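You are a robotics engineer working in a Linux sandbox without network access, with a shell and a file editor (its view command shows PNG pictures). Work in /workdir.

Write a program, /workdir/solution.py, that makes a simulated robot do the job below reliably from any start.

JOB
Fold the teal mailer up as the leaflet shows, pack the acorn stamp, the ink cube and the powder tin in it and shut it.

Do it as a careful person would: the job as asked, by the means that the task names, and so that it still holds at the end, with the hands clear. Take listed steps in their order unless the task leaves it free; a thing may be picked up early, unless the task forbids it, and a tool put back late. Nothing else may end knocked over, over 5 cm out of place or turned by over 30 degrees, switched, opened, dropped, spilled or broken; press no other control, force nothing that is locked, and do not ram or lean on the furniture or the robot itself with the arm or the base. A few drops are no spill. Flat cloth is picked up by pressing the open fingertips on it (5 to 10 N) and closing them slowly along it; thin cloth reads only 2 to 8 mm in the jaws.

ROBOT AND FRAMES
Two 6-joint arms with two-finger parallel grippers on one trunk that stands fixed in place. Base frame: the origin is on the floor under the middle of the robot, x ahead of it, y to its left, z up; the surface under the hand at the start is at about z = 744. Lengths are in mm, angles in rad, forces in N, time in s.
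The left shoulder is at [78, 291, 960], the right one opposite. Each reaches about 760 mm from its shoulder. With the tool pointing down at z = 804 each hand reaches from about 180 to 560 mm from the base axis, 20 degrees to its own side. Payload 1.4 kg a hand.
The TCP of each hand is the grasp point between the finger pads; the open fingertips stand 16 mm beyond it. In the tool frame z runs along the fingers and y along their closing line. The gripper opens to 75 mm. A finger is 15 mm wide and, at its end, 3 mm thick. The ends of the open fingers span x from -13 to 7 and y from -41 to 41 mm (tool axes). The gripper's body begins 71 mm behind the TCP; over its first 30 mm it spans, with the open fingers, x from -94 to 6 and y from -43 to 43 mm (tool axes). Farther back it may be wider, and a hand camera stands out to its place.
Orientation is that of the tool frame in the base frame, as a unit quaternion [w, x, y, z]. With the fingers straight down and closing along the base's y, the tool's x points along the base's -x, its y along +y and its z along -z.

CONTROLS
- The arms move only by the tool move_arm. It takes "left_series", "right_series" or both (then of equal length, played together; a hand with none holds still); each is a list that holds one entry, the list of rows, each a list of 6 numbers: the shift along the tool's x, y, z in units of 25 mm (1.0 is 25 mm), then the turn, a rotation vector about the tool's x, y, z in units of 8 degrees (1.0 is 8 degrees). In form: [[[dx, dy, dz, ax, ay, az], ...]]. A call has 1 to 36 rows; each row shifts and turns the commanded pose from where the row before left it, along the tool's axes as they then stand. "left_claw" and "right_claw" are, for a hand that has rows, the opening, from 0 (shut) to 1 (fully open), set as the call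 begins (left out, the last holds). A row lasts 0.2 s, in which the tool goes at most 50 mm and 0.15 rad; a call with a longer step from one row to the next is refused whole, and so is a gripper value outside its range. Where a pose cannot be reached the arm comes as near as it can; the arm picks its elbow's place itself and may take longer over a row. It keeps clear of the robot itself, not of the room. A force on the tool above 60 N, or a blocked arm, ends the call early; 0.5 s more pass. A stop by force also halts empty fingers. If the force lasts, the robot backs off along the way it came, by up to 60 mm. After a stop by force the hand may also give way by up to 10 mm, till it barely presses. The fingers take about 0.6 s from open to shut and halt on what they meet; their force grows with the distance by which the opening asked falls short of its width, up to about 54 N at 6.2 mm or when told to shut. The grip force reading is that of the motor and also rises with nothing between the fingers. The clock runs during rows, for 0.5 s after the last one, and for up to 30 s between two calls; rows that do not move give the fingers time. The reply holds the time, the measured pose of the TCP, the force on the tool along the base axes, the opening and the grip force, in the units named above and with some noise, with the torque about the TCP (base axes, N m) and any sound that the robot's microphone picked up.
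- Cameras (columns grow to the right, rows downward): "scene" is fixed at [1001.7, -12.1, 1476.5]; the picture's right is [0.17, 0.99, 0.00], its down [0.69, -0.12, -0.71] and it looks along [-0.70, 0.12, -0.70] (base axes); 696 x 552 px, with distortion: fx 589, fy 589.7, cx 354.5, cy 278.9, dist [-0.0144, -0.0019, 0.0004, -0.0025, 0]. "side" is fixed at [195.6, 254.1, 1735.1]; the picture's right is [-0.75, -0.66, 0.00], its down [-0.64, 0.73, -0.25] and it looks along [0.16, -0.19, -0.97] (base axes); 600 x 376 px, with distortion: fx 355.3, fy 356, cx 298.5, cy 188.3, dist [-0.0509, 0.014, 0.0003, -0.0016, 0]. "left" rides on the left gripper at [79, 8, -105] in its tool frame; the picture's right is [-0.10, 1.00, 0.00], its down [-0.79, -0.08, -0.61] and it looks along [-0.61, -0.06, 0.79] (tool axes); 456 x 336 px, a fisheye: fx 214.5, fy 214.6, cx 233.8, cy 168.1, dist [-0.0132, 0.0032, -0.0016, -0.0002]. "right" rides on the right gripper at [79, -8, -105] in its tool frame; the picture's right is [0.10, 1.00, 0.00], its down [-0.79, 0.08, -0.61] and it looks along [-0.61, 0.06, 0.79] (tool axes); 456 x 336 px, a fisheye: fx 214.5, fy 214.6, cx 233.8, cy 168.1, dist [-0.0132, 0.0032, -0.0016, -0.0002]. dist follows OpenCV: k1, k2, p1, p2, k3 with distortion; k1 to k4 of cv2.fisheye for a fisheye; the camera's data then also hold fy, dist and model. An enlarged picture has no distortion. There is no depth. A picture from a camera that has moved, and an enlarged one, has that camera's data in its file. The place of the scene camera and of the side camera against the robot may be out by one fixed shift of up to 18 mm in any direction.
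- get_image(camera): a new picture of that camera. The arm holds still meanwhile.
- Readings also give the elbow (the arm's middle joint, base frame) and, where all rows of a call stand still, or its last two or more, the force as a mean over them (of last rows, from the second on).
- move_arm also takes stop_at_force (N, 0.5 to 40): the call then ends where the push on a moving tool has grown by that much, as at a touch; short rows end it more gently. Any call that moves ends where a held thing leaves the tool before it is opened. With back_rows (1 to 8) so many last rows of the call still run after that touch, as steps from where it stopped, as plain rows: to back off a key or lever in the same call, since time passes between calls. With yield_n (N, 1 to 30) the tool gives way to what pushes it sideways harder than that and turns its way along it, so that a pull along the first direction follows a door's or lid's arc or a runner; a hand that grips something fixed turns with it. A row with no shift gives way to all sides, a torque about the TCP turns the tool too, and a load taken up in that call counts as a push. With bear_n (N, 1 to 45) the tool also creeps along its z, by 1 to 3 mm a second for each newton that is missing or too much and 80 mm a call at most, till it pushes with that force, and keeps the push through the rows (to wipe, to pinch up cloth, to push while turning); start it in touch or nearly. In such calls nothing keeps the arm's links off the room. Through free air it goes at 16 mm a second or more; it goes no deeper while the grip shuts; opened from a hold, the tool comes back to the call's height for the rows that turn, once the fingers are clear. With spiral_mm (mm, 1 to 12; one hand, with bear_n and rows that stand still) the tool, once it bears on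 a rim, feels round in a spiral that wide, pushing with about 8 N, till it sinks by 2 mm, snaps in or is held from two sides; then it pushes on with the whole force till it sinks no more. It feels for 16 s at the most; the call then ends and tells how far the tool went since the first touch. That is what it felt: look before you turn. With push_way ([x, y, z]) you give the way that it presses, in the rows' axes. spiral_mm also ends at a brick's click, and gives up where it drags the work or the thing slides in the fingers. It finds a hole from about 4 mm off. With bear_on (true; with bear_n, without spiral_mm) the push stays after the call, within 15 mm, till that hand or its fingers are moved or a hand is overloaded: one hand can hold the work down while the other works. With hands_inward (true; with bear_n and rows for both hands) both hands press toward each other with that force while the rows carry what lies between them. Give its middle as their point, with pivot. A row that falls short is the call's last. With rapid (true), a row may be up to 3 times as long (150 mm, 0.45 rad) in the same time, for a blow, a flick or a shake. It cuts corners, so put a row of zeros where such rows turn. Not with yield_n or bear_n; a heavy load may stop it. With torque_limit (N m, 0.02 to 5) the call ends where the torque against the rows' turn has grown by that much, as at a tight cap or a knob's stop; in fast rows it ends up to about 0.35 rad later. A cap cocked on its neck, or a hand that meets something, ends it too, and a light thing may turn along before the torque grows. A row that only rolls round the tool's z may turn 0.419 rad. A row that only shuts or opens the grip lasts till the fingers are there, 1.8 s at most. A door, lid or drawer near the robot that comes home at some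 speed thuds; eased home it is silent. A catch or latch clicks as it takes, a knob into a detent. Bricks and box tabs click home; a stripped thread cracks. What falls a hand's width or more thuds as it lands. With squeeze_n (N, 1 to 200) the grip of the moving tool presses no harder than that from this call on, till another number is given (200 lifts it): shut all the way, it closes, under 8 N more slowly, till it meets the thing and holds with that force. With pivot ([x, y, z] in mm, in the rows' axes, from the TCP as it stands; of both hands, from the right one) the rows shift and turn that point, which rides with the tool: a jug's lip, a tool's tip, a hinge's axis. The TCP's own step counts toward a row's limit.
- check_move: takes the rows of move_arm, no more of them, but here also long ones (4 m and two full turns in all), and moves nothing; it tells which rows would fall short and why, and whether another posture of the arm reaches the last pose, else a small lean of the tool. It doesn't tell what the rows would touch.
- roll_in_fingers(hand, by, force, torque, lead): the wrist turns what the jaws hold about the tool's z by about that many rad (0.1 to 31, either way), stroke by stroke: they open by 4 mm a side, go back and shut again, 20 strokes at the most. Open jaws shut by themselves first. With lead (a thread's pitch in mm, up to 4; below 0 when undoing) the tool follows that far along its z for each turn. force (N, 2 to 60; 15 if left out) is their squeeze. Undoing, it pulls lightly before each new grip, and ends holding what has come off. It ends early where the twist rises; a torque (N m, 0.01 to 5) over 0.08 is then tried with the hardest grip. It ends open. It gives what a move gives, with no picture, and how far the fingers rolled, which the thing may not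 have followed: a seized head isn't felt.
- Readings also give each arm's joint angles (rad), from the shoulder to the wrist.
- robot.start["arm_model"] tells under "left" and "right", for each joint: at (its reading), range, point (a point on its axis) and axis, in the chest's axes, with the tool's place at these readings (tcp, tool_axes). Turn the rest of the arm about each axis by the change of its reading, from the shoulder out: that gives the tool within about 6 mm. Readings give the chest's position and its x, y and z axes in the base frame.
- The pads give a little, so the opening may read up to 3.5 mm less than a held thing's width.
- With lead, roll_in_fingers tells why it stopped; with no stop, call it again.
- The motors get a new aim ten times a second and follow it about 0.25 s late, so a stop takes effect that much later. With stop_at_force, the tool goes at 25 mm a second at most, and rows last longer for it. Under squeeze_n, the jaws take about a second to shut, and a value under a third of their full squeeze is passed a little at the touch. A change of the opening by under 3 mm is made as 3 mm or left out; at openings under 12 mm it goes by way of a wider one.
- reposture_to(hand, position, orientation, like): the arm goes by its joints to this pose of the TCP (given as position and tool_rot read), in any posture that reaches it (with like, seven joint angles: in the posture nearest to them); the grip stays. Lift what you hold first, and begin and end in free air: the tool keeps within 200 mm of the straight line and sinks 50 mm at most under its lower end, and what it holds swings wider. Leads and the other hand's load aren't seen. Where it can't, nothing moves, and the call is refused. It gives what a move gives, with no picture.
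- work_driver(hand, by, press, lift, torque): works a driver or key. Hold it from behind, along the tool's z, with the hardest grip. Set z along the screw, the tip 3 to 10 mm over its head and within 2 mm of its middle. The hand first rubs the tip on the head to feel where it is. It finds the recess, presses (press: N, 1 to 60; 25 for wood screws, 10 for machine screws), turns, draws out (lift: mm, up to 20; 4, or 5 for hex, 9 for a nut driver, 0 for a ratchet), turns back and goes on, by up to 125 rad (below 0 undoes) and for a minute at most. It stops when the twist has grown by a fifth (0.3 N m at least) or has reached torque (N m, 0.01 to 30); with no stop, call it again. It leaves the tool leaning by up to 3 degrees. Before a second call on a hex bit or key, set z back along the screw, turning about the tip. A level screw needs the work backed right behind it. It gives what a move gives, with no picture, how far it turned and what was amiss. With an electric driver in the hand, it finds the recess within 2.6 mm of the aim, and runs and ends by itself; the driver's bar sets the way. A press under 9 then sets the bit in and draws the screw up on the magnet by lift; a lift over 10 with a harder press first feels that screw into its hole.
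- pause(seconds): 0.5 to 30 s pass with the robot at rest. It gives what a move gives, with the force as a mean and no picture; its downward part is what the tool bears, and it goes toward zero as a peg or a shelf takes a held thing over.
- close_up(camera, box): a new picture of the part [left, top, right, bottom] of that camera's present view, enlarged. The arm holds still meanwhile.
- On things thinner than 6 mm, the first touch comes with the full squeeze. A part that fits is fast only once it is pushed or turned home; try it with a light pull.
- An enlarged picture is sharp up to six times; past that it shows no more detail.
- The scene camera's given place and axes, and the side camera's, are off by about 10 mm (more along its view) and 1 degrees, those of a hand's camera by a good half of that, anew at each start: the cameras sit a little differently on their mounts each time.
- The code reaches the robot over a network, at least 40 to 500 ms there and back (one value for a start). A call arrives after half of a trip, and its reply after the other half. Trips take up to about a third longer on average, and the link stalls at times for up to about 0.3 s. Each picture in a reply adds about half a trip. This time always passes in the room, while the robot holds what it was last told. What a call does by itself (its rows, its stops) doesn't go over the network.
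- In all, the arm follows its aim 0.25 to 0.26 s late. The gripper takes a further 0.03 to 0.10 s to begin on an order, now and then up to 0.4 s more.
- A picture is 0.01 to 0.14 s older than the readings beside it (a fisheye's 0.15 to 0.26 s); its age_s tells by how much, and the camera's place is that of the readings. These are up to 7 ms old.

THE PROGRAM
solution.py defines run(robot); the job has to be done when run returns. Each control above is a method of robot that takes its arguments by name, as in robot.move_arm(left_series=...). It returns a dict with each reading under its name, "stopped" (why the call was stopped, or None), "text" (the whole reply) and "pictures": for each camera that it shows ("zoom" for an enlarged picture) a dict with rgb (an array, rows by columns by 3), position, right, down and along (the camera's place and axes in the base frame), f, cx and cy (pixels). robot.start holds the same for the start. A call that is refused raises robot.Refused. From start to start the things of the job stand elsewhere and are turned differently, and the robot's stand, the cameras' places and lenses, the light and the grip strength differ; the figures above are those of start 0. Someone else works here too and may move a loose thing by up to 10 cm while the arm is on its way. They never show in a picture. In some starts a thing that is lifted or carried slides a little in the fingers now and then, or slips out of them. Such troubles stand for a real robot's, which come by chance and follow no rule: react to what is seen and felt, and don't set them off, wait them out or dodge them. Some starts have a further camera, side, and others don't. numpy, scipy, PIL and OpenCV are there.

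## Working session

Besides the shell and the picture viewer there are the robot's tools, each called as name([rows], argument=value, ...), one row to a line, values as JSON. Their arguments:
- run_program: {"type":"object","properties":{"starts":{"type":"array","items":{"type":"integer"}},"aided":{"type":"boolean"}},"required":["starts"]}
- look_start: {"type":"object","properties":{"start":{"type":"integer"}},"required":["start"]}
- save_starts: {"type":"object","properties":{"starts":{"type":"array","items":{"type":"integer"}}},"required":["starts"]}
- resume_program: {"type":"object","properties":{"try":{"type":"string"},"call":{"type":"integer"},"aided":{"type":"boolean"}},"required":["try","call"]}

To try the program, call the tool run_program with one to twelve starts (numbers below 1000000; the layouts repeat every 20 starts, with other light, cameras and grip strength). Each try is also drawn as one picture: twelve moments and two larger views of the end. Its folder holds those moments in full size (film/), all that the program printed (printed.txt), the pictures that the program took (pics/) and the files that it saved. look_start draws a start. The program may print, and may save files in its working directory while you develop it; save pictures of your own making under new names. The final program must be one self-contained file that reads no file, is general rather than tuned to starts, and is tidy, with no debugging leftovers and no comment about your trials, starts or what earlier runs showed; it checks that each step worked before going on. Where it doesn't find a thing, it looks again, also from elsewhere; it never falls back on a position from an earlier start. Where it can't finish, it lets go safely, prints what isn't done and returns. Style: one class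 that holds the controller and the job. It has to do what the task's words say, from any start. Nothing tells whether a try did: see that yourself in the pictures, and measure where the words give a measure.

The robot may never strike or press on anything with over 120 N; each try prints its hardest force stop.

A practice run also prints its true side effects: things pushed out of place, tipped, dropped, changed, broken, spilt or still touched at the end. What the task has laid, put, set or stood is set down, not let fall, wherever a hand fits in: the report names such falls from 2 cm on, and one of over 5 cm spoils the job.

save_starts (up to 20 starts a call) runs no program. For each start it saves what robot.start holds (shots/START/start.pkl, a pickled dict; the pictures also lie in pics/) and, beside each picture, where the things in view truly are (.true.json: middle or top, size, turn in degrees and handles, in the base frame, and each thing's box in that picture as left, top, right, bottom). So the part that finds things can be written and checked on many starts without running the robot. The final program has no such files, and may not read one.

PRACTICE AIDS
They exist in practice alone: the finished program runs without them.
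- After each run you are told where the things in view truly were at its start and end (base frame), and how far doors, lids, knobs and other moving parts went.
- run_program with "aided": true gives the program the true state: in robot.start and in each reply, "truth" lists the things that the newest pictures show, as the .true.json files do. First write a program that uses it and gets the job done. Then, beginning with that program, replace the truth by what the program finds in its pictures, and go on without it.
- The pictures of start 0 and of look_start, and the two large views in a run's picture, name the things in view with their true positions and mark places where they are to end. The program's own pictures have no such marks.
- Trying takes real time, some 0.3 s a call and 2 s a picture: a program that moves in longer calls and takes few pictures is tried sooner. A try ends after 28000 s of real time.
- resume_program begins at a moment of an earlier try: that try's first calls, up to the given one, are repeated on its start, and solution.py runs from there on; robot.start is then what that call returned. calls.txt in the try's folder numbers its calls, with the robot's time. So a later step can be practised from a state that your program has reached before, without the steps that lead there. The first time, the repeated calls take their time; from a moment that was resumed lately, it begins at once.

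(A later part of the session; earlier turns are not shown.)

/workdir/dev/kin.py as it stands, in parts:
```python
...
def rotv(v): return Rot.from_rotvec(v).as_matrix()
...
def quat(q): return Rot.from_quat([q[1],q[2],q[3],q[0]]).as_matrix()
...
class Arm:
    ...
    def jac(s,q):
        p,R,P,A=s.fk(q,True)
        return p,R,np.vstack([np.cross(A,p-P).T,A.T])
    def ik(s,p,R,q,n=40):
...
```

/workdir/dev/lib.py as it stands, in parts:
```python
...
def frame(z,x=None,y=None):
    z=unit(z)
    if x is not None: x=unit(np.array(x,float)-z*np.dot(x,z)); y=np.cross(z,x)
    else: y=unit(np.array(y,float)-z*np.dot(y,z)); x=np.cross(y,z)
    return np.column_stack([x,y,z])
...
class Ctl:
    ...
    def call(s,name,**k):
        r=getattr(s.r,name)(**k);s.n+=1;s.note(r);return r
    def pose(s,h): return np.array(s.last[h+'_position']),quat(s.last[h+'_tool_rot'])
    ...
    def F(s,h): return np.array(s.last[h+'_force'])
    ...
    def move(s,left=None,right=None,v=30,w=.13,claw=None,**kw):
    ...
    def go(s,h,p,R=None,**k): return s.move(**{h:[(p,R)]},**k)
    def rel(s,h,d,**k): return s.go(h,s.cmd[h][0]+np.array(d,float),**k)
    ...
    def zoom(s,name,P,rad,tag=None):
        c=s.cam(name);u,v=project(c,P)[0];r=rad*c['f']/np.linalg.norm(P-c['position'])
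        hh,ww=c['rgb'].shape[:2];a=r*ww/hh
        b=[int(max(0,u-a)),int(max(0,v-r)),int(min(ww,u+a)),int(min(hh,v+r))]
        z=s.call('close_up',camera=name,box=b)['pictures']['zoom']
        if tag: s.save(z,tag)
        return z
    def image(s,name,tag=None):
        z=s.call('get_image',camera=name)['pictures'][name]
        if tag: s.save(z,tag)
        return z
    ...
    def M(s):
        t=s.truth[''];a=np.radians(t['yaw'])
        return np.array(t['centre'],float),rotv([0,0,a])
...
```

run_program(starts=[14], aided=true)

```text
start 14: the program ran to its end; ended at 64 s after 58 calls; force stops 0; side effects: so mailer is still touched; picture: runs/009_start14/film.png
truly, at the start (base frame, mm): teal mailer middle [374.0, 121.0, 737.0], turned -84.0 degrees; acorn stamp middle [485.0, -214.0, 753.0], turned 34.0 degrees; teal mailer inside top [378.0, 121.0, 738.0], turned -84.0 degrees; ink cube middle [522.0, -275.0, 751.0], turned 20.0 degrees; powder tin middle [549.0, -341.0, 752.0], turned 38.0 degrees; teal mailer front wall middle [292.0, 112.0, 737.0], turned to 0.0 degrees (shut 90.0, open 0.0); teal mailer right front ear middle [305.0, -3.0, 737.0], turned to -0.0 degrees (shut 90.0, open 0.0); teal mailer right outer wall middle [387.0, -3.0, 737.0], turned to -0.0 degrees (shut 90.0, open 0.0); teal mailer back wall middle [457.0, 130.0, 737.0], turned to -0.0 degrees (shut 90.0, open 0.0); teal mailer right wall top middle [390.0, -36.0, 737.0], turned to 0.0 degrees (shut 90.0, open 0.0); teal mailer left front ear middle [280.0, 228.0, 737.0], turned to -0.0 degrees (shut 90.0, open 0.0); teal mailer left outer wall middle [361.0, 245.0, 737.0], turned to -0.0 degrees (shut 90.0, open 0.0); teal mailer right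 back ear middle [467.0, 14.0, 737.0], turned to 0.0 degrees (shut 90.0, open 0.0); teal mailer right inner wall middle [394.0, -67.0, 737.0], turned to 0.0 degrees (shut 90.0, open 0.0); teal mailer left wall top middle [357.0, 277.0, 737.0], turned to 0.0 degrees (shut 90.0, open 0.0); teal mailer left back ear middle [443.0, 245.0, 737.0], turned to 0.0 degrees (shut 90.0, open 0.0)
truly, at the end (base frame, mm): teal mailer middle [377.0, 125.0, 737.0], turned -86.0 degrees; acorn stamp middle [485.0, -214.0, 753.0], turned 34.0 degrees; teal mailer inside top [381.0, 125.0, 738.0], turned -86.0 degrees; ink cube middle [522.0, -275.0, 751.0], turned 20.0 degrees; powder tin middle [549.0, -341.0, 752.0], turned 38.0 degrees; teal mailer right outer wall middle [385.0, 0.0, 737.0], turned to 0.0 degrees (shut 90.0, open 0.0); teal mailer right back ear middle [466.0, 14.0, 737.0], turned to 0.0 degrees (shut 90.0, open 0.0); teal mailer right wall top middle [388.0, -32.0, 737.0], turned to -0.0 degrees (shut 90.0, open 0.0); teal mailer front wall middle [295.0, 119.0, 737.0], turned to 1.1 degrees (shut 90.0, open 0.0); teal mailer left front ear middle [288.0, 235.0, 737.0], turned to 0.0 degrees (shut 90.0, open 0.0); teal mailer back wall middle [460.0, 130.0, 737.0], turned to 0.0 degrees (shut 90.0, open 0.0); teal mailer right front ear middle [303.0, 3.0, 737.0], turned to 0.0 degrees (shut 90.0, open 0.0); teal mailer right inner wall middle [390.0, -64.0, 737.0], turned to -0.0 degrees (shut 90.0, open 0.0); teal mailer right lid wing middle [549.0, 30.0, 737.0], turned to 0.0 degrees (shut 90.0, open 0.0); teal mailer left outer wall middle [369.0, 249.0, 737.0], turned to -0.0 degrees (shut 90.0, open 0.0); teal mailer lid middle [541.0, 136.0, 737.0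], turned to -0.0 degrees (shut 90.0, open 0.0)
truly, parts that move: teal mailer front wall turns from 90 (shut) to 0 (open) degrees: 0 at the start, 0 to 5 on the way, 1.1 at the end; teal mailer right front ear turns from 90 (shut) to 0 (open) degrees: -0 at the start, -0 to -0 on the way, 0 at the end; teal mailer right outer wall turns from 90 (shut) to 0 (open) degrees: -0 at the start, -0 to -0 on the way, 0 at the end; teal mailer back wall turns from 90 (shut) to 0 (open) degrees: -0 at the start, -0 to -0 on the way, 0 at the end; teal mailer right wall top turns from 90 (shut) to 0 (open) degrees: 0 at the start, 0 to 0 on the way, -0 at the end; teal mailer left front ear turns from 90 (shut) to 0 (open) degrees: -0 at the start, -0 to -0 on the way, 0 at the end; teal mailer left outer wall turns from 90 (shut) to 0 (open) degrees: -0 at the start, -0 to -0 on the way, -0 at the end; teal mailer right back ear turns from 90 (shut) to 0 (open) degrees: 0 at the start, 0 to 0 on the way, 0 at the end
122.0, 737.0] -85.0 0 {}
21 lift [ -62.7 -107.1    1.5] [-60.  -90.    3.5] [ 0.2 -4.  -3.2]      [375.0, 122.0, 737.0] -85.0 0 {'fw': 1}
22 lift [ -62.9 -107.1    3. ] [-60.  -90.    5.5] [ 0.3 -4.9 -1.8]      [375.0, 122.0, 737.0] -85.0 0 {'fw': 2}
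23 lift [ -64.3 -105.7    6.1] [-60.  -90.    8.5] [ 0.6 -2.6 -2.6]      [376.0, 123.0, 737.0] -85.0 0 {'fw': 5}
24 lift [-59.4 -91.1  12.7] [-60.  -90.   13.5] [ 0.6 -0.8 -0.4]      [376.0, 123.0, 737.0] -85.0 0 {'fw': 1}
27 touch [ -61.1 -121.9    2.8] [ -61.1 -121.9    2.8] [ 0.2 -0.3 -0.2] stopped in row 4 (le     [376.0, 123.0, 737.0] -85.0 0 {'fw': 1}
30 push [ -60.3 -107.3    1.9] [-60.  -98.    3.8] [  0.7 -11.2  17.4]      [376.0, 123.0, 737.0] -85.0 0 {}
32 lift [ -60.  -107.2    2.4] [-60.  -98.    5.8] [ 3.1 -6.2  6.7]      [376.0, 123.0, 737.0] -85.0 0 {}
33 lift [ -59.4 -107.2    2.7] [-60.  -98.    7.8] [ 2.3 -3.7 -0.5]      [376.0, 123.0, 737.0] -85.0 0 {}
34 lift [ -59.6 -107.1    5.5] [-60.  -98.   10.8] [ 0.3 -2.1 -2.2]      [376.0, 123.0, 737.0] -85.0 0 {'fw': 3}
35 lift [ -57.9 -100.    13.5] [-60.  -98.   15.8] [-0.2  0.7 -2.5]      [376.0, 123.0, 737.0] -85.0 0 {'fw': 1}
38 touch [ -60.2 -124.8    2.7] [ -60.2 -124.8    2.7] [ 0.9  0.3 -0.5] stopped in row 4 (le     [376.0, 123.0, 737.0] -85.0 0 {'fw': 1}
41 push [ -62.  -106.1    1.4] [-60.  -88.    3.7] [  3.7 -16.2  30.3]      [376.0, 124.0, 737.0] -85.0 0 {}
43 lift [ -61.7 -106.     1.8] [-60.  -88.    5.7] [  4. -13.  22.]      [376.0, 124.0, 737.0] -85.0 0 {}
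44 lift [ -61.3 -106.1    2.3] [-60.  -88.    7.7] [ 3.9 -8.4  7.8]      [376.0, 124.0, 737.0] -85.0 0 {}
45 lift [ -61.8 -104.9    3.7] [-60.  -88.   10.7] [ 2.5 -3.9 -1.9]      [377.0, 124.0, 737.0] -86.0 0 {'fw': 1}
46 lift [-59.3 -92.1  13.3] [-60.  -88.   15.7] [ 0.3 -0.7 -0.5]      [377.0, 124.0, 737.0] -86.0 0 {'fw': 1}
49 touch [ -58.1 -124.7   15.2] [ -60. -124.  -11.] [0.2 0.5 1.1]      [377.0, 124.0, 737.0] -86.0 0 {'fw': 1}
52 push [-60.  -94.7  41. ] [-60.  -95.   16.2] [-1.3 -0.8  1.4]      [377.0, 124.0, 737.0] -86.0 0 {'fw': 1}
54 lift [-59.5 -94.1  42.8] [-60.  -95.   18.2] [-1.  -1.3  0.3]      [377.0, 125.0, 737.0] -86.0 0 {'fw': 1}
55 lift [-59.5 -93.8  44.7] [-60.  -95.   20.2] [ 0.3  0.1 -1.4]      [377.0, 125.0, 737.0] -86.0 0 {'fw': 1}
56 lift [-59.9 -93.9  48.1] [-60.  -95.   23.2] [ 0.2 -0.6 -2.5]      [377.0, 125.0, 737.0] -86.0 0 {'fw': 1}
57 lift [-59.1 -94.1  52.9] [-60.  -95.   28.2] [ 0.3 -0.1 -2.1]      [377.0, 125.0, 737.0] -86.0 0 {'fw': 1}
```

```bash
cd /workdir
cat > dev/exp.py <<'E'
from lib import *
def run(robot):
    c=Ctl(robot)
    C,Q=c.M();W=lambda *p:C+Q@np.array(p,float)
    Rr=Q@frame([-.35,.1,-1],x=[.1,-1,0]);tr=np.array([0,0,16.])
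    Rl=Q@frame([.26,0,-1],x=[0,-1,0]);tl=np.array([0,37.5,16.])
    def sl(tag):
        p,R=c.pose('left');t=Q.T@(p+R@tl-C);p,R=c.cmd['left'];u=Q.T@(p+R@tl-C)
        print(tag,t,u,Q.T@c.F('left'),{''.join(w[0] for w in k.split()):round(t['now']) for k,t in c.truth.items() if 'now' in t and abs(t['now'])>.6},c.truth['']['tilt'] or '')
    def tip(*p,**k): c.go('left',W(*p)-Rl@tl,Rl,**k)
    c.move(right=[(W(20,0,30)-Rr@tr,Rr)],left=[(W(-230,0,30)-Rl@tl,Rl)],claw={'left':1,'right':0})
    c.rel('right',[0,0,-45],v=5,stop_at_force=6)
    c.move(right=[c.cmd['right']]*6,bear_n=20,bear_on=True,push_way=(Rr.T@[0,0,-1]).tolist())
    def lift(x,y):
        tip(x-13,y,30);tip(x-13,y,14)
        c.rel('left',[0,0,-25],v=5,stop_at_force=5)
        p,R=c.pose('left');z=(Q.T@(p+R@tl-C))[2]+1.2
        tip(x-13,y,z+5);tip(x-11,y,z);tip(x+14,y,z,v=4);sl('push')
        tip(x+16,y,z+15,v=2);sl('lift')
    lift(-143,-80)
    tip(-122,-80,22,v=4);sl('lift')
    Rl=Q@frame([.6,0,-1],x=[0,-1,0])
    for x,z in((-118,22),(-146,5),(-104,25),(-135,6),(-92,28),(-130,8),(-80,28),(-125,8),(-68,22),(-120,8)):
        tip(x,-80,z,v=6);sl('at')
    c.call('pause',seconds=20);sl('pause')
    c.zoom('left',W(-100,-70,10),70,'c')
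    tip(-130,-80,60)
    Rl=Q@frame([.26,0,-1],x=[0,-1,0])
    lift(-218,0)
    tip(-190,0,35,v=4);sl('lift')
    Rl=Q@frame([.8,0,-1],x=[0,-1,0])
    for x,z in((-170,25),(-135,18),(-120,25),(-170,8)):
        tip(x,0,z,v=6);sl('at')
    c.zoom('left',W(-130,0,30),90,'c')
E
```

```text
(no output)
```

run_program(starts=[14], aided=true)

```text
start 14: the program ran to its end; ended at 83 s after 37 calls; force stops 0; side effects: so mailer is still touched; picture: runs/010_start14/film.png
truly, at the start (base frame, mm): teal mailer middle [374.0, 121.0, 737.0], turned -84.0 degrees; acorn stamp middle [485.0, -214.0, 753.0], turned 34.0 degrees; teal mailer inside top [378.0, 121.0, 738.0], turned -84.0 degrees; ink cube middle [522.0, -275.0, 751.0], turned 20.0 degrees; powder tin middle [549.0, -341.0, 752.0], turned 38.0 degrees; teal mailer front wall middle [292.0, 112.0, 737.0], turned to 0.0 degrees (shut 90.0, open 0.0); teal mailer right front ear middle [305.0, -3.0, 737.0], turned to -0.0 degrees (shut 90.0, open 0.0); teal mailer right outer wall middle [387.0, -3.0, 737.0], turned to -0.0 degrees (shut 90.0, open 0.0); teal mailer back wall middle [457.0, 130.0, 737.0], turned to -0.0 degrees (shut 90.0, open 0.0); teal mailer right wall top middle [390.0, -36.0, 737.0], turned to 0.0 degrees (shut 90.0, open 0.0); teal mailer left front ear middle [280.0, 228.0, 737.0], turned to -0.0 degrees (shut 90.0, open 0.0); teal mailer left outer wall middle [361.0, 245.0, 737.0], turned to -0.0 degrees (shut 90.0, open 0.0); teal mailer right back ear middle [467.0, 14.0, 737.0], turned to 0.0 degrees (shut 90.0, open 0.0); teal mailer right inner wall middle [394.0, -67.0, 737.0], turned to 0.0 degrees (shut 90.0, open 0.0); teal mailer left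 wall top middle [357.0, 277.0, 737.0], turned to 0.0 degrees (shut 90.0, open 0.0); teal mailer left back ear middle [443.0, 245.0, 737.0], turned to 0.0 degrees (shut 90.0, open 0.0)
truly, at the end (base frame, mm): teal mailer middle [374.0, 122.0, 737.0], turned -84.0 degrees; acorn stamp middle [485.0, -214.0, 753.0], turned 34.0 degrees; teal mailer inside top [378.0, 122.0, 738.0], turned -84.0 degrees; ink cube middle [522.0, -275.0, 751.0], turned 20.0 degrees; powder tin middle [549.0, -341.0, 752.0], turned 38.0 degrees; teal mailer left wall top middle [357.0, 278.0, 737.0], turned to -0.3 degrees (shut 90.0, open 0.0); teal mailer left outer wall middle [361.0, 246.0, 737.0], turned to 0.5 degrees (shut 90.0, open 0.0); teal mailer left inner wall middle [354.0, 310.0, 737.0], turned to -0.2 degrees (shut 90.0, open 0.0); teal mailer front wall middle [292.0, 113.0, 737.0], turned to 0.0 degrees (shut 90.0, open 0.0); teal mailer back wall middle [457.0, 130.0, 737.0], turned to 0.0 degrees (shut 90.0, open 0.0); teal mailer left back ear middle [443.0, 246.0, 737.0], turned to 0.0 degrees (shut 90.0, open 0.0); teal mailer right outer wall middle [387.0, -3.0, 737.0], turned to 0.0 degrees (shut 90.0, open 0.0); teal mailer left front ear middle [281.0, 229.0, 737.0], turned to 0.1 degrees (shut 90.0, open 0.0); teal mailer right front ear middle [305.0, -2.0, 737.0], turned to 0.0 degrees (shut 90.0, open 0.0); teal mailer right back ear middle [467.0, 15.0, 737.0], turned to 0.0 degrees (shut 90.0, open 0.0); teal mailer right wall top middle [390.0, -35.0, 737.0], turned to -0.0 degrees (shut 90.0, open 0.0)
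truly, parts that move: teal mailer front wall turns from 90 (shut) to 0 (open) degrees: 0 at the start, 0 to 0 on the way, 0 at the end; teal mailer right front ear turns from 90 (shut) to 0 (open) degrees: -0 at the start, -0 to -0 on the way, 0 at the end; teal mailer right outer wall turns from 90 (shut) to 0 (open) degrees: -0 at the start, -0 to -0 on the way, 0 at the end; teal mailer back wall turns from 90 (shut) to 0 (open) degrees: -0 at the start, -0 to -0 on the way, 0 at the end; teal mailer right wall top turns from 90 (shut) to 0 (open) degrees: 0 at the start, 0 to 0 on the way, -0 at the end; teal mailer left front ear turns from 90 (shut) to 0 (open) degrees: -0 at the start, -0 to 0.1 on the way, 0.1 at the end; teal mailer left outer wall turns from 90 (shut) to 0 (open) degrees: -0 at the start, -0 to 3.7 on the way, 0.5 at the end; teal mailer right back ear turns from 90 (shut) to 0 (open) degrees: 0 at the start, 0 to 0 on the way, 0 at the end
push [-139.6  -78.9   -1. ] [-129.   -80.    -0.3] [-3.2 -0.5  0. ] {} 
lift [-129.5  -77.9   13.5] [-127.   -80.    14.7] [-0.7  0.5 -1.7] {} 
lift [-124.6  -77.6   20.6] [-122.  -80.   22.] [-0.3 -0.7 -1. ] {} 
at [-118.8  -77.8   21.9] [-118.  -80.   22.] [ 1.  -2.6  0.6] {} 
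at [-147.7  -79.2    5.3] [-146.  -80.    5.] [ 0.1 -1.6  0.4] {} 
at [-104.5  -79.2   24.3] [-104.  -80.   25.] [-0.7  0.6 -0.6] {} 
at [-136.1  -78.2    5.6] [-135.  -80.    6.] [1.  0.2 1.4] {} 
at [-91.2 -79.5  27.2] [-92. -80.  28.] [-1.   0.7 -1. ] {} 
at [-131.2  -77.8    8.1] [-130.  -80.    8.] [ 0.2 -1.2  0.3] {} 
at [-80.8 -79.9  26.7] [-80. -80.  28.] [-0.3  0.8 -1.5] {} 
at [-125.5  -77.9    8. ] [-125.  -80.    8.] [ 1.2 -1.3  1.7] {} 
at [-68.6 -79.3  22.1] [-68. -80.  22.] [-0.6  0.8 -1.4] {} 
at [-120.3  -77.7    7.8] [-120.  -80.    8.] [ 0.4 -0.1  0. ] {} 
pause [-120.4  -77.7    7.7] [-120.  -80.    8.] [-0.2 -0.9  0.2] {} 
push [-215.9   -0.8   -1.4] [-204.    -0.    -0.5] [-4.3  0.6 -1.1] {} 
lift [-214.9   -1.    13.5] [-202.    -0.    14.5] [-4.1 -1.8 -1.4] {'low': 4, 'lwt': 4, 'liw': 3} 
lift [-193.3   -0.4   34.1] [-190.    0.   35.] [-0.5  0.5 -1. ] {} 
at [-171.     0.2   24.9] [-170.   -0.   25.] [ 0.6 -1.9 -0.2] {} 
at [-136.4   -2.1   16.4] [-135.   -0.   18.] [-1.   2.  -0.2] {} 
at [-121.4   -1.3   23.5] [-120.   -0.   25.] [-0.8  1.1 -1.5] {} 
at [-169.8    0.2    8.6] [-170.   -0.    8.] [ 0.1  0.7 -0.2] {}
```

```bash
cd /workdir
cat > dev/exp.py <<'E'
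from lib import *
def run(robot):
    c=Ctl(robot);rng=np.random.default_rng(0)
    C,Q=c.M();W=lambda *p:C+Q@np.array(p,float)
    Rr=Q@frame([-.35,.1,-1],x=[.1,-1,0]);tr=np.array([0,0,16.])
    Rl=Q@frame([.26,0,-1],x=[0,-1,0]);tl=np.array([0,37.5,16.])
    def tp(): p,R=c.pose('left');return Q.T@(p+R@tl-C)
    def tip(*p,**k): c.go('left',W(*p)-Rl@tl,Rl,**k)
    c.move(right=[(W(20,0,30)-Rr@tr,Rr)],left=[(W(-230,0,30)-Rl@tl,Rl)],claw={'left':1,'right':0})
    c.rel('right',[0,0,-45],v=5,stop_at_force=6)
    p0=c.cmd['right'][0];D=[]
    for i in range(30):
        d=rng.uniform(-1,1,3)*[10,10,3]+[0,0,-10]
        c.move(right=[(p0+d,rotv(rng.normal(size=3)*.03)@Rr)]*4);D.append((c.cmd['right'],dict(c.last)))
    pickle.dump(D,open('stiff.pkl','wb'))
    c.go('right',p0+[0,0,20],Rr);c.rel('right',[0,0,-45],v=5,stop_at_force=6)
    c.move(right=[c.cmd['right']]*6,bear_n=20,bear_on=True,push_way=(Rr.T@[0,0,-1]).tolist())
    C,Q=c.M();X=-218
    for ty in(-.1,0,.1):
      for tilt in(.12,.26,.5):
        Rl=Q@frame([tilt,ty,-1],x=[0,-1,0]);tip(X-8,0,12)
        if ty==0: c.image('left','v')
        c.rel('left',[0,0,-25],v=5,stop_at_force=4);z=tp()[2];s=''
        for dz in(-.5,.5,1.5):
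            c.move(left=[(W(X-8,0,z+5)-Rl@tl,Rl),(W(X-5,0,z+dz)-Rl@tl,Rl),(W(X+14,0,z+dz)-Rl@tl,Rl)],v=4);a=tp();f=Q.T@c.F('left')
            tip(X+14,0,z+8,v=2);b=tp()
            s+=f' | {a[0]-X:.1f} {a[2]-z:.1f} F{f[0]:.0f},{f[2]:.0f} > {b[0]-X:.1f} lift {c.truth["left inner wall"]["centre"][2]-C[2]:.0f}'
            tip(X+2,0,z+1,v=4)
        print(ty,tilt,round(z,1),s)
E
```

```text
(no output)
```

run_program(starts=[14], aided=true)

```text
start 14: the program ran to its end; ended at 227 s after 137 calls; force stops 0; side effects: so mailer is still touched; so mailer left inner is still touched; picture: runs/011_start14/film.png
truly, at the start (base frame, mm): teal mailer middle [374.0, 121.0, 737.0], turned -84.0 degrees; acorn stamp middle [485.0, -214.0, 753.0], turned 34.0 degrees; teal mailer inside top [378.0, 121.0, 738.0], turned -84.0 degrees; ink cube middle [522.0, -275.0, 751.0], turned 20.0 degrees; powder tin middle [549.0, -341.0, 752.0], turned 38.0 degrees; teal mailer front wall middle [292.0, 112.0, 737.0], turned to 0.0 degrees (shut 90.0, open 0.0); teal mailer right front ear middle [305.0, -3.0, 737.0], turned to -0.0 degrees (shut 90.0, open 0.0); teal mailer right outer wall middle [387.0, -3.0, 737.0], turned to -0.0 degrees (shut 90.0, open 0.0); teal mailer back wall middle [457.0, 130.0, 737.0], turned to -0.0 degrees (shut 90.0, open 0.0); teal mailer right wall top middle [390.0, -36.0, 737.0], turned to 0.0 degrees (shut 90.0, open 0.0); teal mailer left front ear middle [280.0, 228.0, 737.0], turned to -0.0 degrees (shut 90.0, open 0.0); teal mailer left outer wall middle [361.0, 245.0, 737.0], turned to -0.0 degrees (shut 90.0, open 0.0); teal mailer right back ear middle [467.0, 14.0, 737.0], turned to 0.0 degrees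 (shut 90.0, open 0.0); teal mailer right inner wall middle [394.0, -67.0, 737.0], turned to 0.0 degrees (shut 90.0, open 0.0); teal mailer left wall top middle [357.0, 277.0, 737.0], turned to 0.0 degrees (shut 90.0, open 0.0); teal mailer left back ear middle [443.0, 245.0, 737.0], turned to 0.0 degrees (shut 90.0, open 0.0)
truly, at the end (base frame, mm): teal mailer middle [374.0, 123.0, 737.0], turned -84.0 degrees; acorn stamp middle [485.0, -214.0, 753.0], turned 34.0 degrees; teal mailer inside top [378.0, 123.0, 738.0], turned -84.0 degrees; ink cube middle [522.0, -275.0, 751.0], turned 20.0 degrees; powder tin middle [549.0, -341.0, 752.0], turned 38.0 degrees; teal mailer left inner wall middle [354.0, 311.0, 740.0], turned to 1.3 degrees (shut 90.0, open 0.0); teal mailer left wall top middle [357.0, 279.0, 738.0], turned to 1.3 degrees (shut 90.0, open 0.0); teal mailer left outer wall middle [361.0, 247.0, 737.0], turned to 0.9 degrees (shut 90.0, open 0.0); teal mailer front wall middle [291.0, 114.0, 737.0], turned to 0.0 degrees (shut 90.0, open 0.0); teal mailer back wall middle [456.0, 131.0, 737.0], turned to 0.0 degrees (shut 90.0, open 0.0); teal mailer right outer wall middle [387.0, -2.0, 737.0], turned to 0.0 degrees (shut 90.0, open 0.0); teal mailer left front ear middle [281.0, 230.0, 737.0], turned to 0.0 degrees (shut 90.0, open 0.0); teal mailer left back ear middle [443.0, 246.0, 737.0], turned to 0.0 degrees (shut 90.0, open 0.0); teal mailer right front ear middle [305.0, -1.0, 737.0], turned to 0.0 degrees (shut 90.0, open 0.0); teal mailer right back ear middle [467.0, 15.0, 737.0], turned to 0.0 degrees (shut 90.0, open 0.0); teal mailer right wall top middle [390.0, -34.0, 737.0], turned to -0.0 degrees (shut 90.0, open 0.0)
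truly, parts that move: teal mailer front wall turns from 90 (shut) to 0 (open) degrees: 0 at the start, 0 to 0 on the way, 0 at the end; teal mailer right front ear turns from 90 (shut) to 0 (open) degrees: -0 at the start, -0 to -0 on the way, 0 at the end; teal mailer right outer wall turns from 90 (shut) to 0 (open) degrees: -0 at the start, -0 to -0 on the way, 0 at the end; teal mailer back wall turns from 90 (shut) to 0 (open) degrees: -0 at the start, -0 to -0 on the way, 0 at the end; teal mailer right wall top turns from 90 (shut) to 0 (open) degrees: 0 at the start, 0 to 0 on the way, -0 at the end; teal mailer left front ear turns from 90 (shut) to 0 (open) degrees: -0 at the start, -0 to -0 on the way, 0 at the end; teal mailer left outer wall turns from 90 (shut) to 0 (open) degrees: -0 at the start, -0 to 3.7 on the way, 0.9 at the end; teal mailer right back ear turns from 90 (shut) to 0 (open) degrees: 0 at the start, 0 to 0 on the way, 0 at the end
-0.1 0.12 -1.1  | 2.6 -0.0 F-4,1 > 2.7 lift 5 | 2.6 0.6 F-5,0 > 2.6 lift 6 | 2.7 0.9 F-4,1 > 2.7 lift 6
-0.1 0.26 -1.6  | 2.6 -0.2 F-4,3 > 3.0 lift 7 | 3.0 -0.2 F-5,1 > 3.2 lift 7 | 2.6 0.5 F-4,-2 > 2.9 lift 6
-0.1 0.5 -1.7  | -1.5 -0.1 F-9,9 > 2.7 lift 6 | 3.1 0.2 F-7,3 > 3.2 lift 6 | 2.2 -0.0 F-7,5 > 2.5 lift 4
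0 0.12 -2.1  | 2.4 0.0 F-4,1 > 2.7 lift 7 | 2.4 0.7 F-5,1 > 2.5 lift 7 | 2.3 1.0 F-5,-0 > 2.5 lift 7
0 0.26 -2.2  | 0.6 -0.2 F-4,4 > 2.7 lift 7 | 2.4 0.1 F-6,3 > 2.6 lift 7 | 2.7 0.3 F-5,0 > 2.5 lift 6
0 0.5 -1.9  | -3.0 -1.0 F-8,10 > 2.3 lift 5 | 2.7 -0.3 F-6,6 > 2.7 lift 6 | 2.7 -0.3 F-6,4 > 2.4 lift 6
0.1 0.12 -1.2  | 2.0 0.1 F-4,1 > 2.2 lift 8 | 2.1 1.0 F-5,1 > 2.1 lift 8 | 1.9 2.4 F-4,-0 > 2.3 lift 7
0.1 0.26 -1.2  | 2.0 0.0 F-5,4 > 1.9 lift 7 | 2.0 -0.2 F-5,2 > 2.1 lift 7 | 1.9 0.1 F-5,2 > 1.8 lift 7
0.1 0.5 -1.6  | -1.0 -0.6 F-10,13 > 1.9 lift 5 | -3.0 -0.3 F-8,9 > 1.8 lift 5 | 2.0 0.2 F-7,3 > 2.0 lift 5
```

```bash
cd /workdir/dev && cat > stiff.py <<'E'
from lib import *
import glob
np.set_printoptions(precision=2)
D=pickle.load(open(sorted(glob.glob('/workdir/runs/*/stiff.pkl'))[-1],'rb'))
s=pickle.load(open('/workdir/shots/14/start.pkl','rb'))
A=Arm(s['arm_model']['right'],np.array(s['chest position']))
dq=[];T=[];qq=[]
for (p,R),l in D:
    q=np.array(l['right_joint angles'])[[0,1,3,4,5,6]]
    qm,_=A.ik(np.array(l['right_position']),quat(l['right_tool_rot']),q)
    qc,_=A.ik(p,R,q);J=A.jac(q)[2].copy();J[:3]/=1000
    T.append(-J.T@np.r_[l.get('right_mean force',l['right_force']),l['right_ft_torque']]);dq.append(qc-qm);qq.append(q-qm)
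dq=np.array(dq);T=np.array(T);print(np.abs(qq).max(0)*1000)
for k in range(6):
    a=np.polyfit(dq[:,k],T[:,k],1);print(k,a,np.std(T[:,k]-np.polyval(a,dq[:,k])),T[:,k].std())
E
python3 stiff.py
```

```text
[1.61 2.47 4.33 4.32 2.24 1.78]
0 [275.37  -0.41] 0.4130840882026985 1.124612226890925
1 [231.09   2.63] 1.0493519798505757 1.4518395908530006
2 [40.78  1.71] 1.0256599037723602 1.0474150824390327
3 [ 9.96 -0.03] 0.5878929511366578 0.6223103520570857
4 [16.09  0.01] 0.1224725259357684 0.29620733615732087
5 [ 6.65 -0.  ] 0.07281661759564492 0.09332679270189399
```

```bash
cd /workdir && head -8 runs/009*/printed.txt | cut -c1-130
cat > dev/exp.py <<'E'
from lib import *
def run(robot):
    c=Ctl(robot)
    C,Q=c.M();W=lambda *p:C+Q@np.array(p,float)
    Rr=Q@frame([-.35,.1,-1],x=[.1,-1,0]);tr=np.array([0,0,16.])
    Rl=Q@frame([.26,0,-1],x=[0,-1,0]);tl=np.array([0,37.5,16.])
    def tp(): p,R=c.pose('left');return Q.T@(p+R@tl-C)
    def tip(*p,**k): c.go('left',W(*p)-Rl@tl,Rl,**k)
    c.move(right=[(W(20,0,30)-Rr@tr,Rr)],left=[(W(-160,-80,30)-Rl@tl,Rl)],claw={'left':1,'right':0})
    c.rel('right',[0,0,-45],v=5,stop_at_force=6)
    c.move(right=[c.cmd['right']]*6,bear_n=30,bear_on=True,push_way=(Rr.T@[0,0,-1]).tolist())
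    X=-143
    for Y in(-78,-68):
      for tilt in(.12,.26):
        Rl=Q@frame([tilt,0,-1],x=[0,-1,0]);tip(X-8,Y,12)
        c.rel('left',[0,0,-25],v=5,stop_at_force=5);z=tp()[2]
        for push in(10,16,24):
            c.move(left=[(W(X-8,Y,z+5)-Rl@tl,Rl),(W(X-5,Y,z)-Rl@tl,Rl),(W(X+push,Y,z)-Rl@tl,Rl)],v=4);a=tp();f=Q.T@c.F('left')
            s=f'{Y} {tilt} {z:.1f} push {push} | {a[0]-X:.1f} {a[2]-z:.1f} F{f[0]:.0f},{f[2]:.0f}'
            for dz in(2,4,6,8):
                tip(X+push,Y,z+dz,v=2);b=tp()
                s+=f' > {b[0]-X:.1f},{b[2]-z:.1f}: {c.truth["left front ear"]["now"]}'
            tip(X-8,Y,z+10,v=4);print(s,'rest',c.truth["left front ear"]["now"])
            if c.truth["left front ear"]["now"]>1:
                c.move(left=[(W(X+10,Y,z+15)-Rl@tl,Rl),(W(X+10,Y,z-2)-Rl@tl,Rl),(W(X+10,Y,z+15)-Rl@tl,Rl),(W(X-8,Y,z+15)-Rl@tl,Rl)],v=5)
E
```

```text
5 touch [ -60.9 -125.     0.6] [ -60.9 -125.     0.6] [ 1.1  0.2 -0.3] stopped in row 5 (le     [374.0, 121.0, 737.0] -84.0 0 {}
8 push [ -60.7 -110.2    0.1] [ -60.  -100.     1.6] [-0.1 -4.4  1.5]      [374.0, 121.0, 737.0] -84.0 0 {}
10 lift [ -60.3 -110.1    1. ] [ -60.  -100.     3.6] [ 0.3 -3.1 -2. ]      [374.0, 121.0, 737.0] -84.0 0 {}
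11 lift [ -60.4 -110.     3.1] [ -60.  -100.     5.6] [ 0.6 -2.  -1.7]      [374.0, 121.0, 737.0] -84.0 0 {'fw': 2}
12 lift [ -60.8 -105.5    6.7] [ -60.  -100.     8.6] [-0.9 -0.2 -1.5]      [374.0, 121.0, 737.0] -84.0 0 {'fw': 1}
13 lift [ -58.2 -101.3   12.3] [ -60.  -100.    13.6] [-0.2  0.6 -1. ]      [374.0, 121.0, 737.0] -84.0 0 {'fw': 1}
16 touch [ -59.3 -125.4    0.5] [ -59.3 -125.4    0.5] [ 0.5 -0.2 -0.3] stopped in row 5 (le     [374.0, 121.0, 737.0] -84.0 0 {'f
19 push [ -62.8 -107.3    0.2] [-60.  -90.    1.5] [-1.  -6.1  0.8]      [375.0, 122.0, 737.0] -85.0 0 {}
```

run_program(starts=[14], aided=true)

```text
start 14: the program ran to its end; ended at 115 s after 83 calls; force stops 0; side effects: so mailer is still touched; picture: runs/012_start14/film.png
truly, at the start (base frame, mm): teal mailer middle [374.0, 121.0, 737.0], turned -84.0 degrees; acorn stamp middle [485.0, -214.0, 753.0], turned 34.0 degrees; teal mailer inside top [378.0, 121.0, 738.0], turned -84.0 degrees; ink cube middle [522.0, -275.0, 751.0], turned 20.0 degrees; powder tin middle [549.0, -341.0, 752.0], turned 38.0 degrees; teal mailer front wall middle [292.0, 112.0, 737.0], turned to 0.0 degrees (shut 90.0, open 0.0); teal mailer right front ear middle [305.0, -3.0, 737.0], turned to -0.0 degrees (shut 90.0, open 0.0); teal mailer right outer wall middle [387.0, -3.0, 737.0], turned to -0.0 degrees (shut 90.0, open 0.0); teal mailer back wall middle [457.0, 130.0, 737.0], turned to -0.0 degrees (shut 90.0, open 0.0); teal mailer right wall top middle [390.0, -36.0, 737.0], turned to 0.0 degrees (shut 90.0, open 0.0); teal mailer left front ear middle [280.0, 228.0, 737.0], turned to -0.0 degrees (shut 90.0, open 0.0); teal mailer left outer wall middle [361.0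, 245.0, 737.0], turned to -0.0 degrees (shut 90.0, open 0.0); teal mailer right back ear middle [467.0, 14.0, 737.0], turned to 0.0 degrees (shut 90.0, open 0.0); teal mailer right inner wall middle [394.0, -67.0, 737.0], turned to 0.0 degrees (shut 90.0, open 0.0); teal mailer left wall top middle [357.0, 277.0, 737.0], turned to 0.0 degrees (shut 90.0, open 0.0); teal mailer left back ear middle [443.0, 245.0, 737.0], turned to 0.0 degrees (shut 90.0, open 0.0)
truly, at the end (base frame, mm): teal mailer middle [374.0, 122.0, 737.0], turned -84.0 degrees; acorn stamp middle [485.0, -214.0, 753.0], turned 34.0 degrees; teal mailer inside top [378.0, 123.0, 738.0], turned -84.0 degrees; ink cube middle [522.0, -275.0, 751.0], turned 20.0 degrees; powder tin middle [549.0, -341.0, 752.0], turned 38.0 degrees; teal mailer left front ear middle [280.0, 229.0, 737.0], turned to 0.3 degrees (shut 90.0, open 0.0); teal mailer left outer wall middle [360.0, 247.0, 737.0], turned to 0.0 degrees (shut 90.0, open 0.0); teal mailer left wall top middle [357.0, 279.0, 737.0], turned to -0.0 degrees (shut 90.0, open 0.0); teal mailer front wall middle [291.0, 113.0, 737.0], turned to 0.0 degrees (shut 90.0, open 0.0); teal mailer back wall middle [456.0, 131.0, 737.0], turned to 0.0 degrees (shut 90.0, open 0.0); teal mailer right outer wall middle [387.0, -2.0, 737.0], turned to 0.0 degrees (shut 90.0, open 0.0); teal mailer left inner wall middle [354.0, 310.0, 737.0], turned to -0.0 degrees (shut 90.0, open 0.0); teal mailer right front ear middle [305.0, -2.0, 737.0], turned to 0.0 degrees (shut 90.0, open 0.0); teal mailer right back ear middle [467.0, 15.0, 737.0], turned to 0.0 degrees (shut 90.0, open 0.0); teal mailer right wall top middle [390.0, -34.0, 737.0], turned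 to -0.0 degrees (shut 90.0, open 0.0); teal mailer left back ear middle [443.0, 246.0, 737.0], turned to 0.0 degrees (shut 90.0, open 0.0)
truly, parts that move: teal mailer front wall turns from 90 (shut) to 0 (open) degrees: 0 at the start, 0 to 0.1 on the way, 0 at the end; teal mailer right front ear turns from 90 (shut) to 0 (open) degrees: -0 at the start, -0 to -0 on the way, 0 at the end; teal mailer right outer wall turns from 90 (shut) to 0 (open) degrees: -0 at the start, -0 to -0 on the way, 0 at the end; teal mailer back wall turns from 90 (shut) to 0 (open) degrees: -0 at the start, -0 to -0 on the way, 0 at the end; teal mailer right wall top turns from 90 (shut) to 0 (open) degrees: 0 at the start, 0 to 0 on the way, -0 at the end; teal mailer left front ear turns from 90 (shut) to 0 (open) degrees: -0 at the start, -0 to 10.6 on the way, 0.3 at the end; teal mailer left outer wall turns from 90 (shut) to 0 (open) degrees: -0 at the start, -0 to -0 on the way, 0 at the end; teal mailer right back ear turns from 90 (shut) to 0 (open) degrees: 0 at the start, 0 to 0 on the way, 0 at the end
-78 0.12 -1.9 push 10 | 3.3 0.1 F-3,3 > 3.0,0.7: 0.6 > 3.0,3.3: 3.3 > 2.9,4.9: 5.3 > 3.1,7.8: 8.4 rest 0.3
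-78 0.12 -1.9 push 16 | 3.5 0.9 F-6,1 > 3.4,1.1: 1.1 > 3.6,4.2: 4.6 > 3.9,5.9: 6.7 > 3.9,7.4: 8.5 rest 0.2
-78 0.12 -1.9 push 24 | 4.4 1.3 F-8,2 > 4.8,2.9: 2.8 > 4.7,4.2: 4.5 > 4.5,7.2: 7.8 > 4.8,8.4: 9.5 rest 0.2
-78 0.26 -1.8 push 10 | 2.4 0.1 F-4,1 > 2.5,0.6: 0.4 > 2.4,3.2: 3.3 > 2.7,4.7: 5.1 > 2.7,6.4: 7.0 rest 0.3
-78 0.26 -1.8 push 16 | 3.0 -0.3 F-4,2 > 3.0,0.3: 0.4 > 2.8,1.8: 2.0 > 3.3,4.0: 4.7 > 3.3,6.4: 7.3 rest 0.1
-78 0.26 -1.8 push 24 | 4.0 -0.2 F-8,5 > 4.2,0.2: 0.0 > 3.9,2.2: 2.3 > 4.0,4.4: 4.8 > 4.1,6.2: 6.9 rest 0.1
-68 0.12 -1.9 push 10 | 2.4 0.6 F-4,1 > 2.7,1.8: 1.9 > 2.7,3.7: 4.2 > 2.9,6.5: 7.2 > 2.8,8.0: 9.2 rest 0.0
-68 0.12 -1.9 push 16 | 3.2 0.6 F-4,0 > 3.2,1.5: 1.7 > 3.1,3.6: 4.1 > 3.4,5.6: 6.2 > 3.7,8.4: 9.3 rest 0.3
-68 0.12 -1.9 push 24 | 3.7 1.6 F-8,1 > 3.8,2.6: 2.9 > 3.9,4.6: 5.4 > 4.1,6.4: 7.4 > 4.2,9.3: 10.6 rest 0.2
-68 0.26 -1.8 push 10 | 1.9 -0.2 F-4,3 > 2.1,0.7: 0.6 > 1.9,2.4: 2.5 > 2.1,4.0: 4.3 > 2.0,5.9: 6.5 rest 0.4
-68 0.26 -1.8 push 16 | 2.2 -0.4 F-6,5 > 2.6,0.6: 0.5 > 2.4,2.0: 2.3 > 2.5,3.7: 4.3 > 2.6,6.1: 7.2 rest 0.3
-68 0.26 -1.8 push 24 | 3.2 -0.4 F-8,4 > 3.3,-0.1: 0.1 > 3.4,1.8: 2.0 > 3.3,3.3: 3.9 > 3.4,4.9: 5.5 rest 0.3
```

```bash
cd /workdir
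cat > dev/exp.py <<'E'
from lib import *
def run(robot):
    c=Ctl(robot)
    C,Q=c.M();W=lambda *p:C+Q@np.array(p,float)
    Rr=Q@frame([-.35,.1,-1],x=[.1,-1,0]);tr=np.array([0,0,16.])
    Rl=Q@frame([.15,0,-1],x=[0,-1,0]);tl=np.array([0,37.5,16.])
    def tp(): p,R=c.pose('left');return Q.T@(p+R@tl-C)
    def tip(*p,**k): c.go('left',W(*p)-Rl@tl,Rl,**k)
    def sl(tag): print(tag,tp(),Q.T@c.F('left'),c.truth["left front ear"]["now"],c.truth["front wall"]["now"])
    c.move(right=[(W(60,0,30)-Rr@tr,Rr)],left=[(W(-160,-80,30)-Rl@tl,Rl)],claw={'left':1,'right':0})
    c.rel('right',[0,0,-45],v=5,stop_at_force=6)
    c.move(right=[c.cmd['right']]*6,bear_n=30,bear_on=True,push_way=(Rr.T@[0,0,-1]).tolist())
    X=-143;Y=-75
    tip(X-8,Y,12)
    c.rel('left',[0,0,-25],v=5,stop_at_force=5);z=tp()[2]
    c.move(left=[(W(X-8,Y,z+5)-Rl@tl,Rl),(W(X-5,Y,z)-Rl@tl,Rl),(W(X+14,Y,z)-Rl@tl,Rl)],v=4)
    for th in(10,20,30,40,50):
        t=np.radians(th);tip(-92.4-50*np.cos(t)+14*np.cos(t)**2,Y,z+50*np.sin(t)-7*np.sin(t),v=2);sl(th)
    tip(-135,Y,z+30,v=2);sl('back');tip(-150,Y,z+20,v=2);sl('back')
    Rl=Q@frame([.5,0,-1],x=[0,-1,0])
    tip(-150,Y,z+4,v=4);sl('low')
    for x,zz in((-110,20),(-100,28),(-90,30),(-80,32),(-70,30),(-60,25)):
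        tip(x,Y,z+zz,v=4);sl('in');tip(-145,Y,z+6,v=6);sl('   out')
    c.call('pause',seconds=20);sl('pause')
    c.zoom('left',W(-100,-70,10),70,'c')
E
```

```text
(no output)
```

run_program(starts=[14], aided=true)

```text
start 14: the program ran to its end; ended at 89 s after 28 calls; force stops 0; side effects: so mailer is still touched; picture: runs/013_start14/film.png
truly, at the start (base frame, mm): teal mailer middle [374.0, 121.0, 737.0], turned -84.0 degrees; acorn stamp middle [485.0, -214.0, 753.0], turned 34.0 degrees; teal mailer inside top [378.0, 121.0, 738.0], turned -84.0 degrees; ink cube middle [522.0, -275.0, 751.0], turned 20.0 degrees; powder tin middle [549.0, -341.0, 752.0], turned 38.0 degrees; teal mailer front wall middle [292.0, 112.0, 737.0], turned to 0.0 degrees (shut 90.0, open 0.0); teal mailer right front ear middle [305.0, -3.0, 737.0], turned to -0.0 degrees (shut 90.0, open 0.0); teal mailer right outer wall middle [387.0, -3.0, 737.0], turned to -0.0 degrees (shut 90.0, open 0.0); teal mailer back wall middle [457.0, 130.0, 737.0], turned to -0.0 degrees (shut 90.0, open 0.0); teal mailer right wall top middle [390.0, -36.0, 737.0], turned to 0.0 degrees (shut 90.0, open 0.0); teal mailer left front ear middle [280.0, 228.0, 737.0], turned to -0.0 degrees (shut 90.0, open 0.0); teal mailer left outer wall middle [361.0, 245.0, 737.0], turned to -0.0 degrees (shut 90.0, open 0.0); teal mailer right back ear middle [467.0, 14.0, 737.0], turned to 0.0 degrees (shut 90.0, open 0.0); teal mailer right inner wall middle [394.0, -67.0, 737.0], turned to 0.0 degrees (shut 90.0, open 0.0); teal mailer left wall top middle [357.0, 277.0, 737.0], turned to 0.0 degrees (shut 90.0, open 0.0); teal mailer left back ear middle [443.0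, 245.0, 737.0], turned to 0.0 degrees (shut 90.0, open 0.0)
truly, at the end (base frame, mm): teal mailer middle [374.0, 122.0, 737.0], turned -84.0 degrees; acorn stamp middle [485.0, -214.0, 753.0], turned 34.0 degrees; teal mailer inside top [378.0, 123.0, 738.0], turned -84.0 degrees; ink cube middle [522.0, -275.0, 751.0], turned 20.0 degrees; powder tin middle [549.0, -341.0, 752.0], turned 38.0 degrees; teal mailer left front ear middle [282.0, 212.0, 760.0], turned to 74.0 degrees (shut 90.0, open 0.0); teal mailer right outer wall middle [387.0, -2.0, 737.0], turned to 0.0 degrees (shut 90.0, open 0.0); teal mailer left outer wall middle [361.0, 246.0, 737.0], turned to -0.0 degrees (shut 90.0, open 0.0); teal mailer left wall top middle [357.0, 279.0, 737.0], turned to -0.0 degrees (shut 90.0, open 0.0); teal mailer right wall top middle [390.0, -34.0, 737.0], turned to -0.0 degrees (shut 90.0, open 0.0); teal mailer right front ear middle [305.0, -2.0, 737.0], turned to 0.0 degrees (shut 90.0, open 0.0); teal mailer right back ear middle [467.0, 15.0, 737.0], turned to 0.0 degrees (shut 90.0, open 0.0); teal mailer front wall middle [291.0, 113.0, 737.0], turned to 0.0 degrees (shut 90.0, open 0.0); teal mailer back wall middle [456.0, 131.0, 737.0], turned to 0.0 degrees (shut 90.0, open 0.0); teal mailer left inner wall middle [354.0, 310.0, 737.0], turned to -0.0 degrees (shut 90.0, open 0.0); teal mailer right inner wall middle [394.0, -66.0, 737.0], turned to -0.0 degrees (shut 90.0, open 0.0)
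truly, parts that move: teal mailer front wall turns from 90 (shut) to 0 (open) degrees: 0 at the start, 0 to 1.2 on the way, 0 at the end; teal mailer right front ear turns from 90 (shut) to 0 (open) degrees: -0 at the start, -0 to -0 on the way, 0 at the end; teal mailer right outer wall turns from 90 (shut) to 0 (open) degrees: -0 at the start, -0 to -0 on the way, 0 at the end; teal mailer back wall turns from 90 (shut) to 0 (open) degrees: -0 at the start, -0 to -0 on the way, 0 at the end; teal mailer right wall top turns from 90 (shut) to 0 (open) degrees: 0 at the start, 0 to 0 on the way, -0 at the end; teal mailer left front ear turns from 90 (shut) to 0 (open) degrees: -0 at the start, -0 to 143.5 on the way, 74 at the end; teal mailer left outer wall turns from 90 (shut) to 0 (open) degrees: -0 at the start, -0 to -0 on the way, -0 at the end; teal mailer right back ear turns from 90 (shut) to 0 (open) degrees: 0 at the start, 0 to 0 on the way, 0 at the end
10 [-138.7  -74.3    3.7] [-4.6  1.2 -0.6] 6.4 0.0
20 [-137.9  -74.2   11.6] [-3.2 -0.3 -1. ] 15.3 0.0
30 [-135.5  -74.3   18.9] [-3.9 -0.5 -0.5] 24.4 0.0
40 [-132.4  -74.1   25. ] [-3.2 -0.3 -0.5] 32.0 0.0
50 [-128.7  -74.2   30.1] [-4.1  0.9  0. ] 39.2 0.0
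back [-135.9  -74.5   27.7] [-0.4  0.1  1.4] 15.7 0.0
back [-150.3  -74.7   17.2] [0.3 0.2 0.8] 15.7 0.0
low [-148.8  -74.7    1.7] [-0.3 -0.7  1.6] 15.7 0.0
in [-116.6  -76.3   14.8] [-1.6  0.4 -1.2] 47.5 0.0
   out [-145.3  -74.3    2.9] [ 1.5 -0.5  1.5] 21.1 0.1
in [-102.7  -74.6   24. ] [-2.3  0.1 -1.1] 67.8 0.2
   out [-144.9  -75.1    3.4] [0.  1.1 0.5] 31.8 0.2
in [-93.9 -74.8  24.7] [-0.7 -0.1 -1.4] 86.3 1.1
   out [-145.1  -74.5    3.7] [ 0.1 -1.   0.9] 41.8 0.5
in [-84.1 -75.   27.8] [-1.5  0.4 -2. ] 105.7 1.2
   out [-145.1  -74.4    3.4] [ 1.1 -1.1  1.7] 52.6 0.0
in [-73.3 -75.6  26. ] [-1.4 -0.5  0.5] 125.4 0.9
   out [-145.1  -74.2    4. ] [ 0.1 -1.2  1. ] 63.4 0.0
in [-65.4 -76.   19.6] [-2.5  0.4 -1.5] 143.5 0.3
   out [-145.2  -74.3    2.4] [1.1 0.2 1.3] 74.0 0.0
pause [-145.2  -74.3    2.4] [-0.7 -0.2  1. ] 74.0 0.0
```

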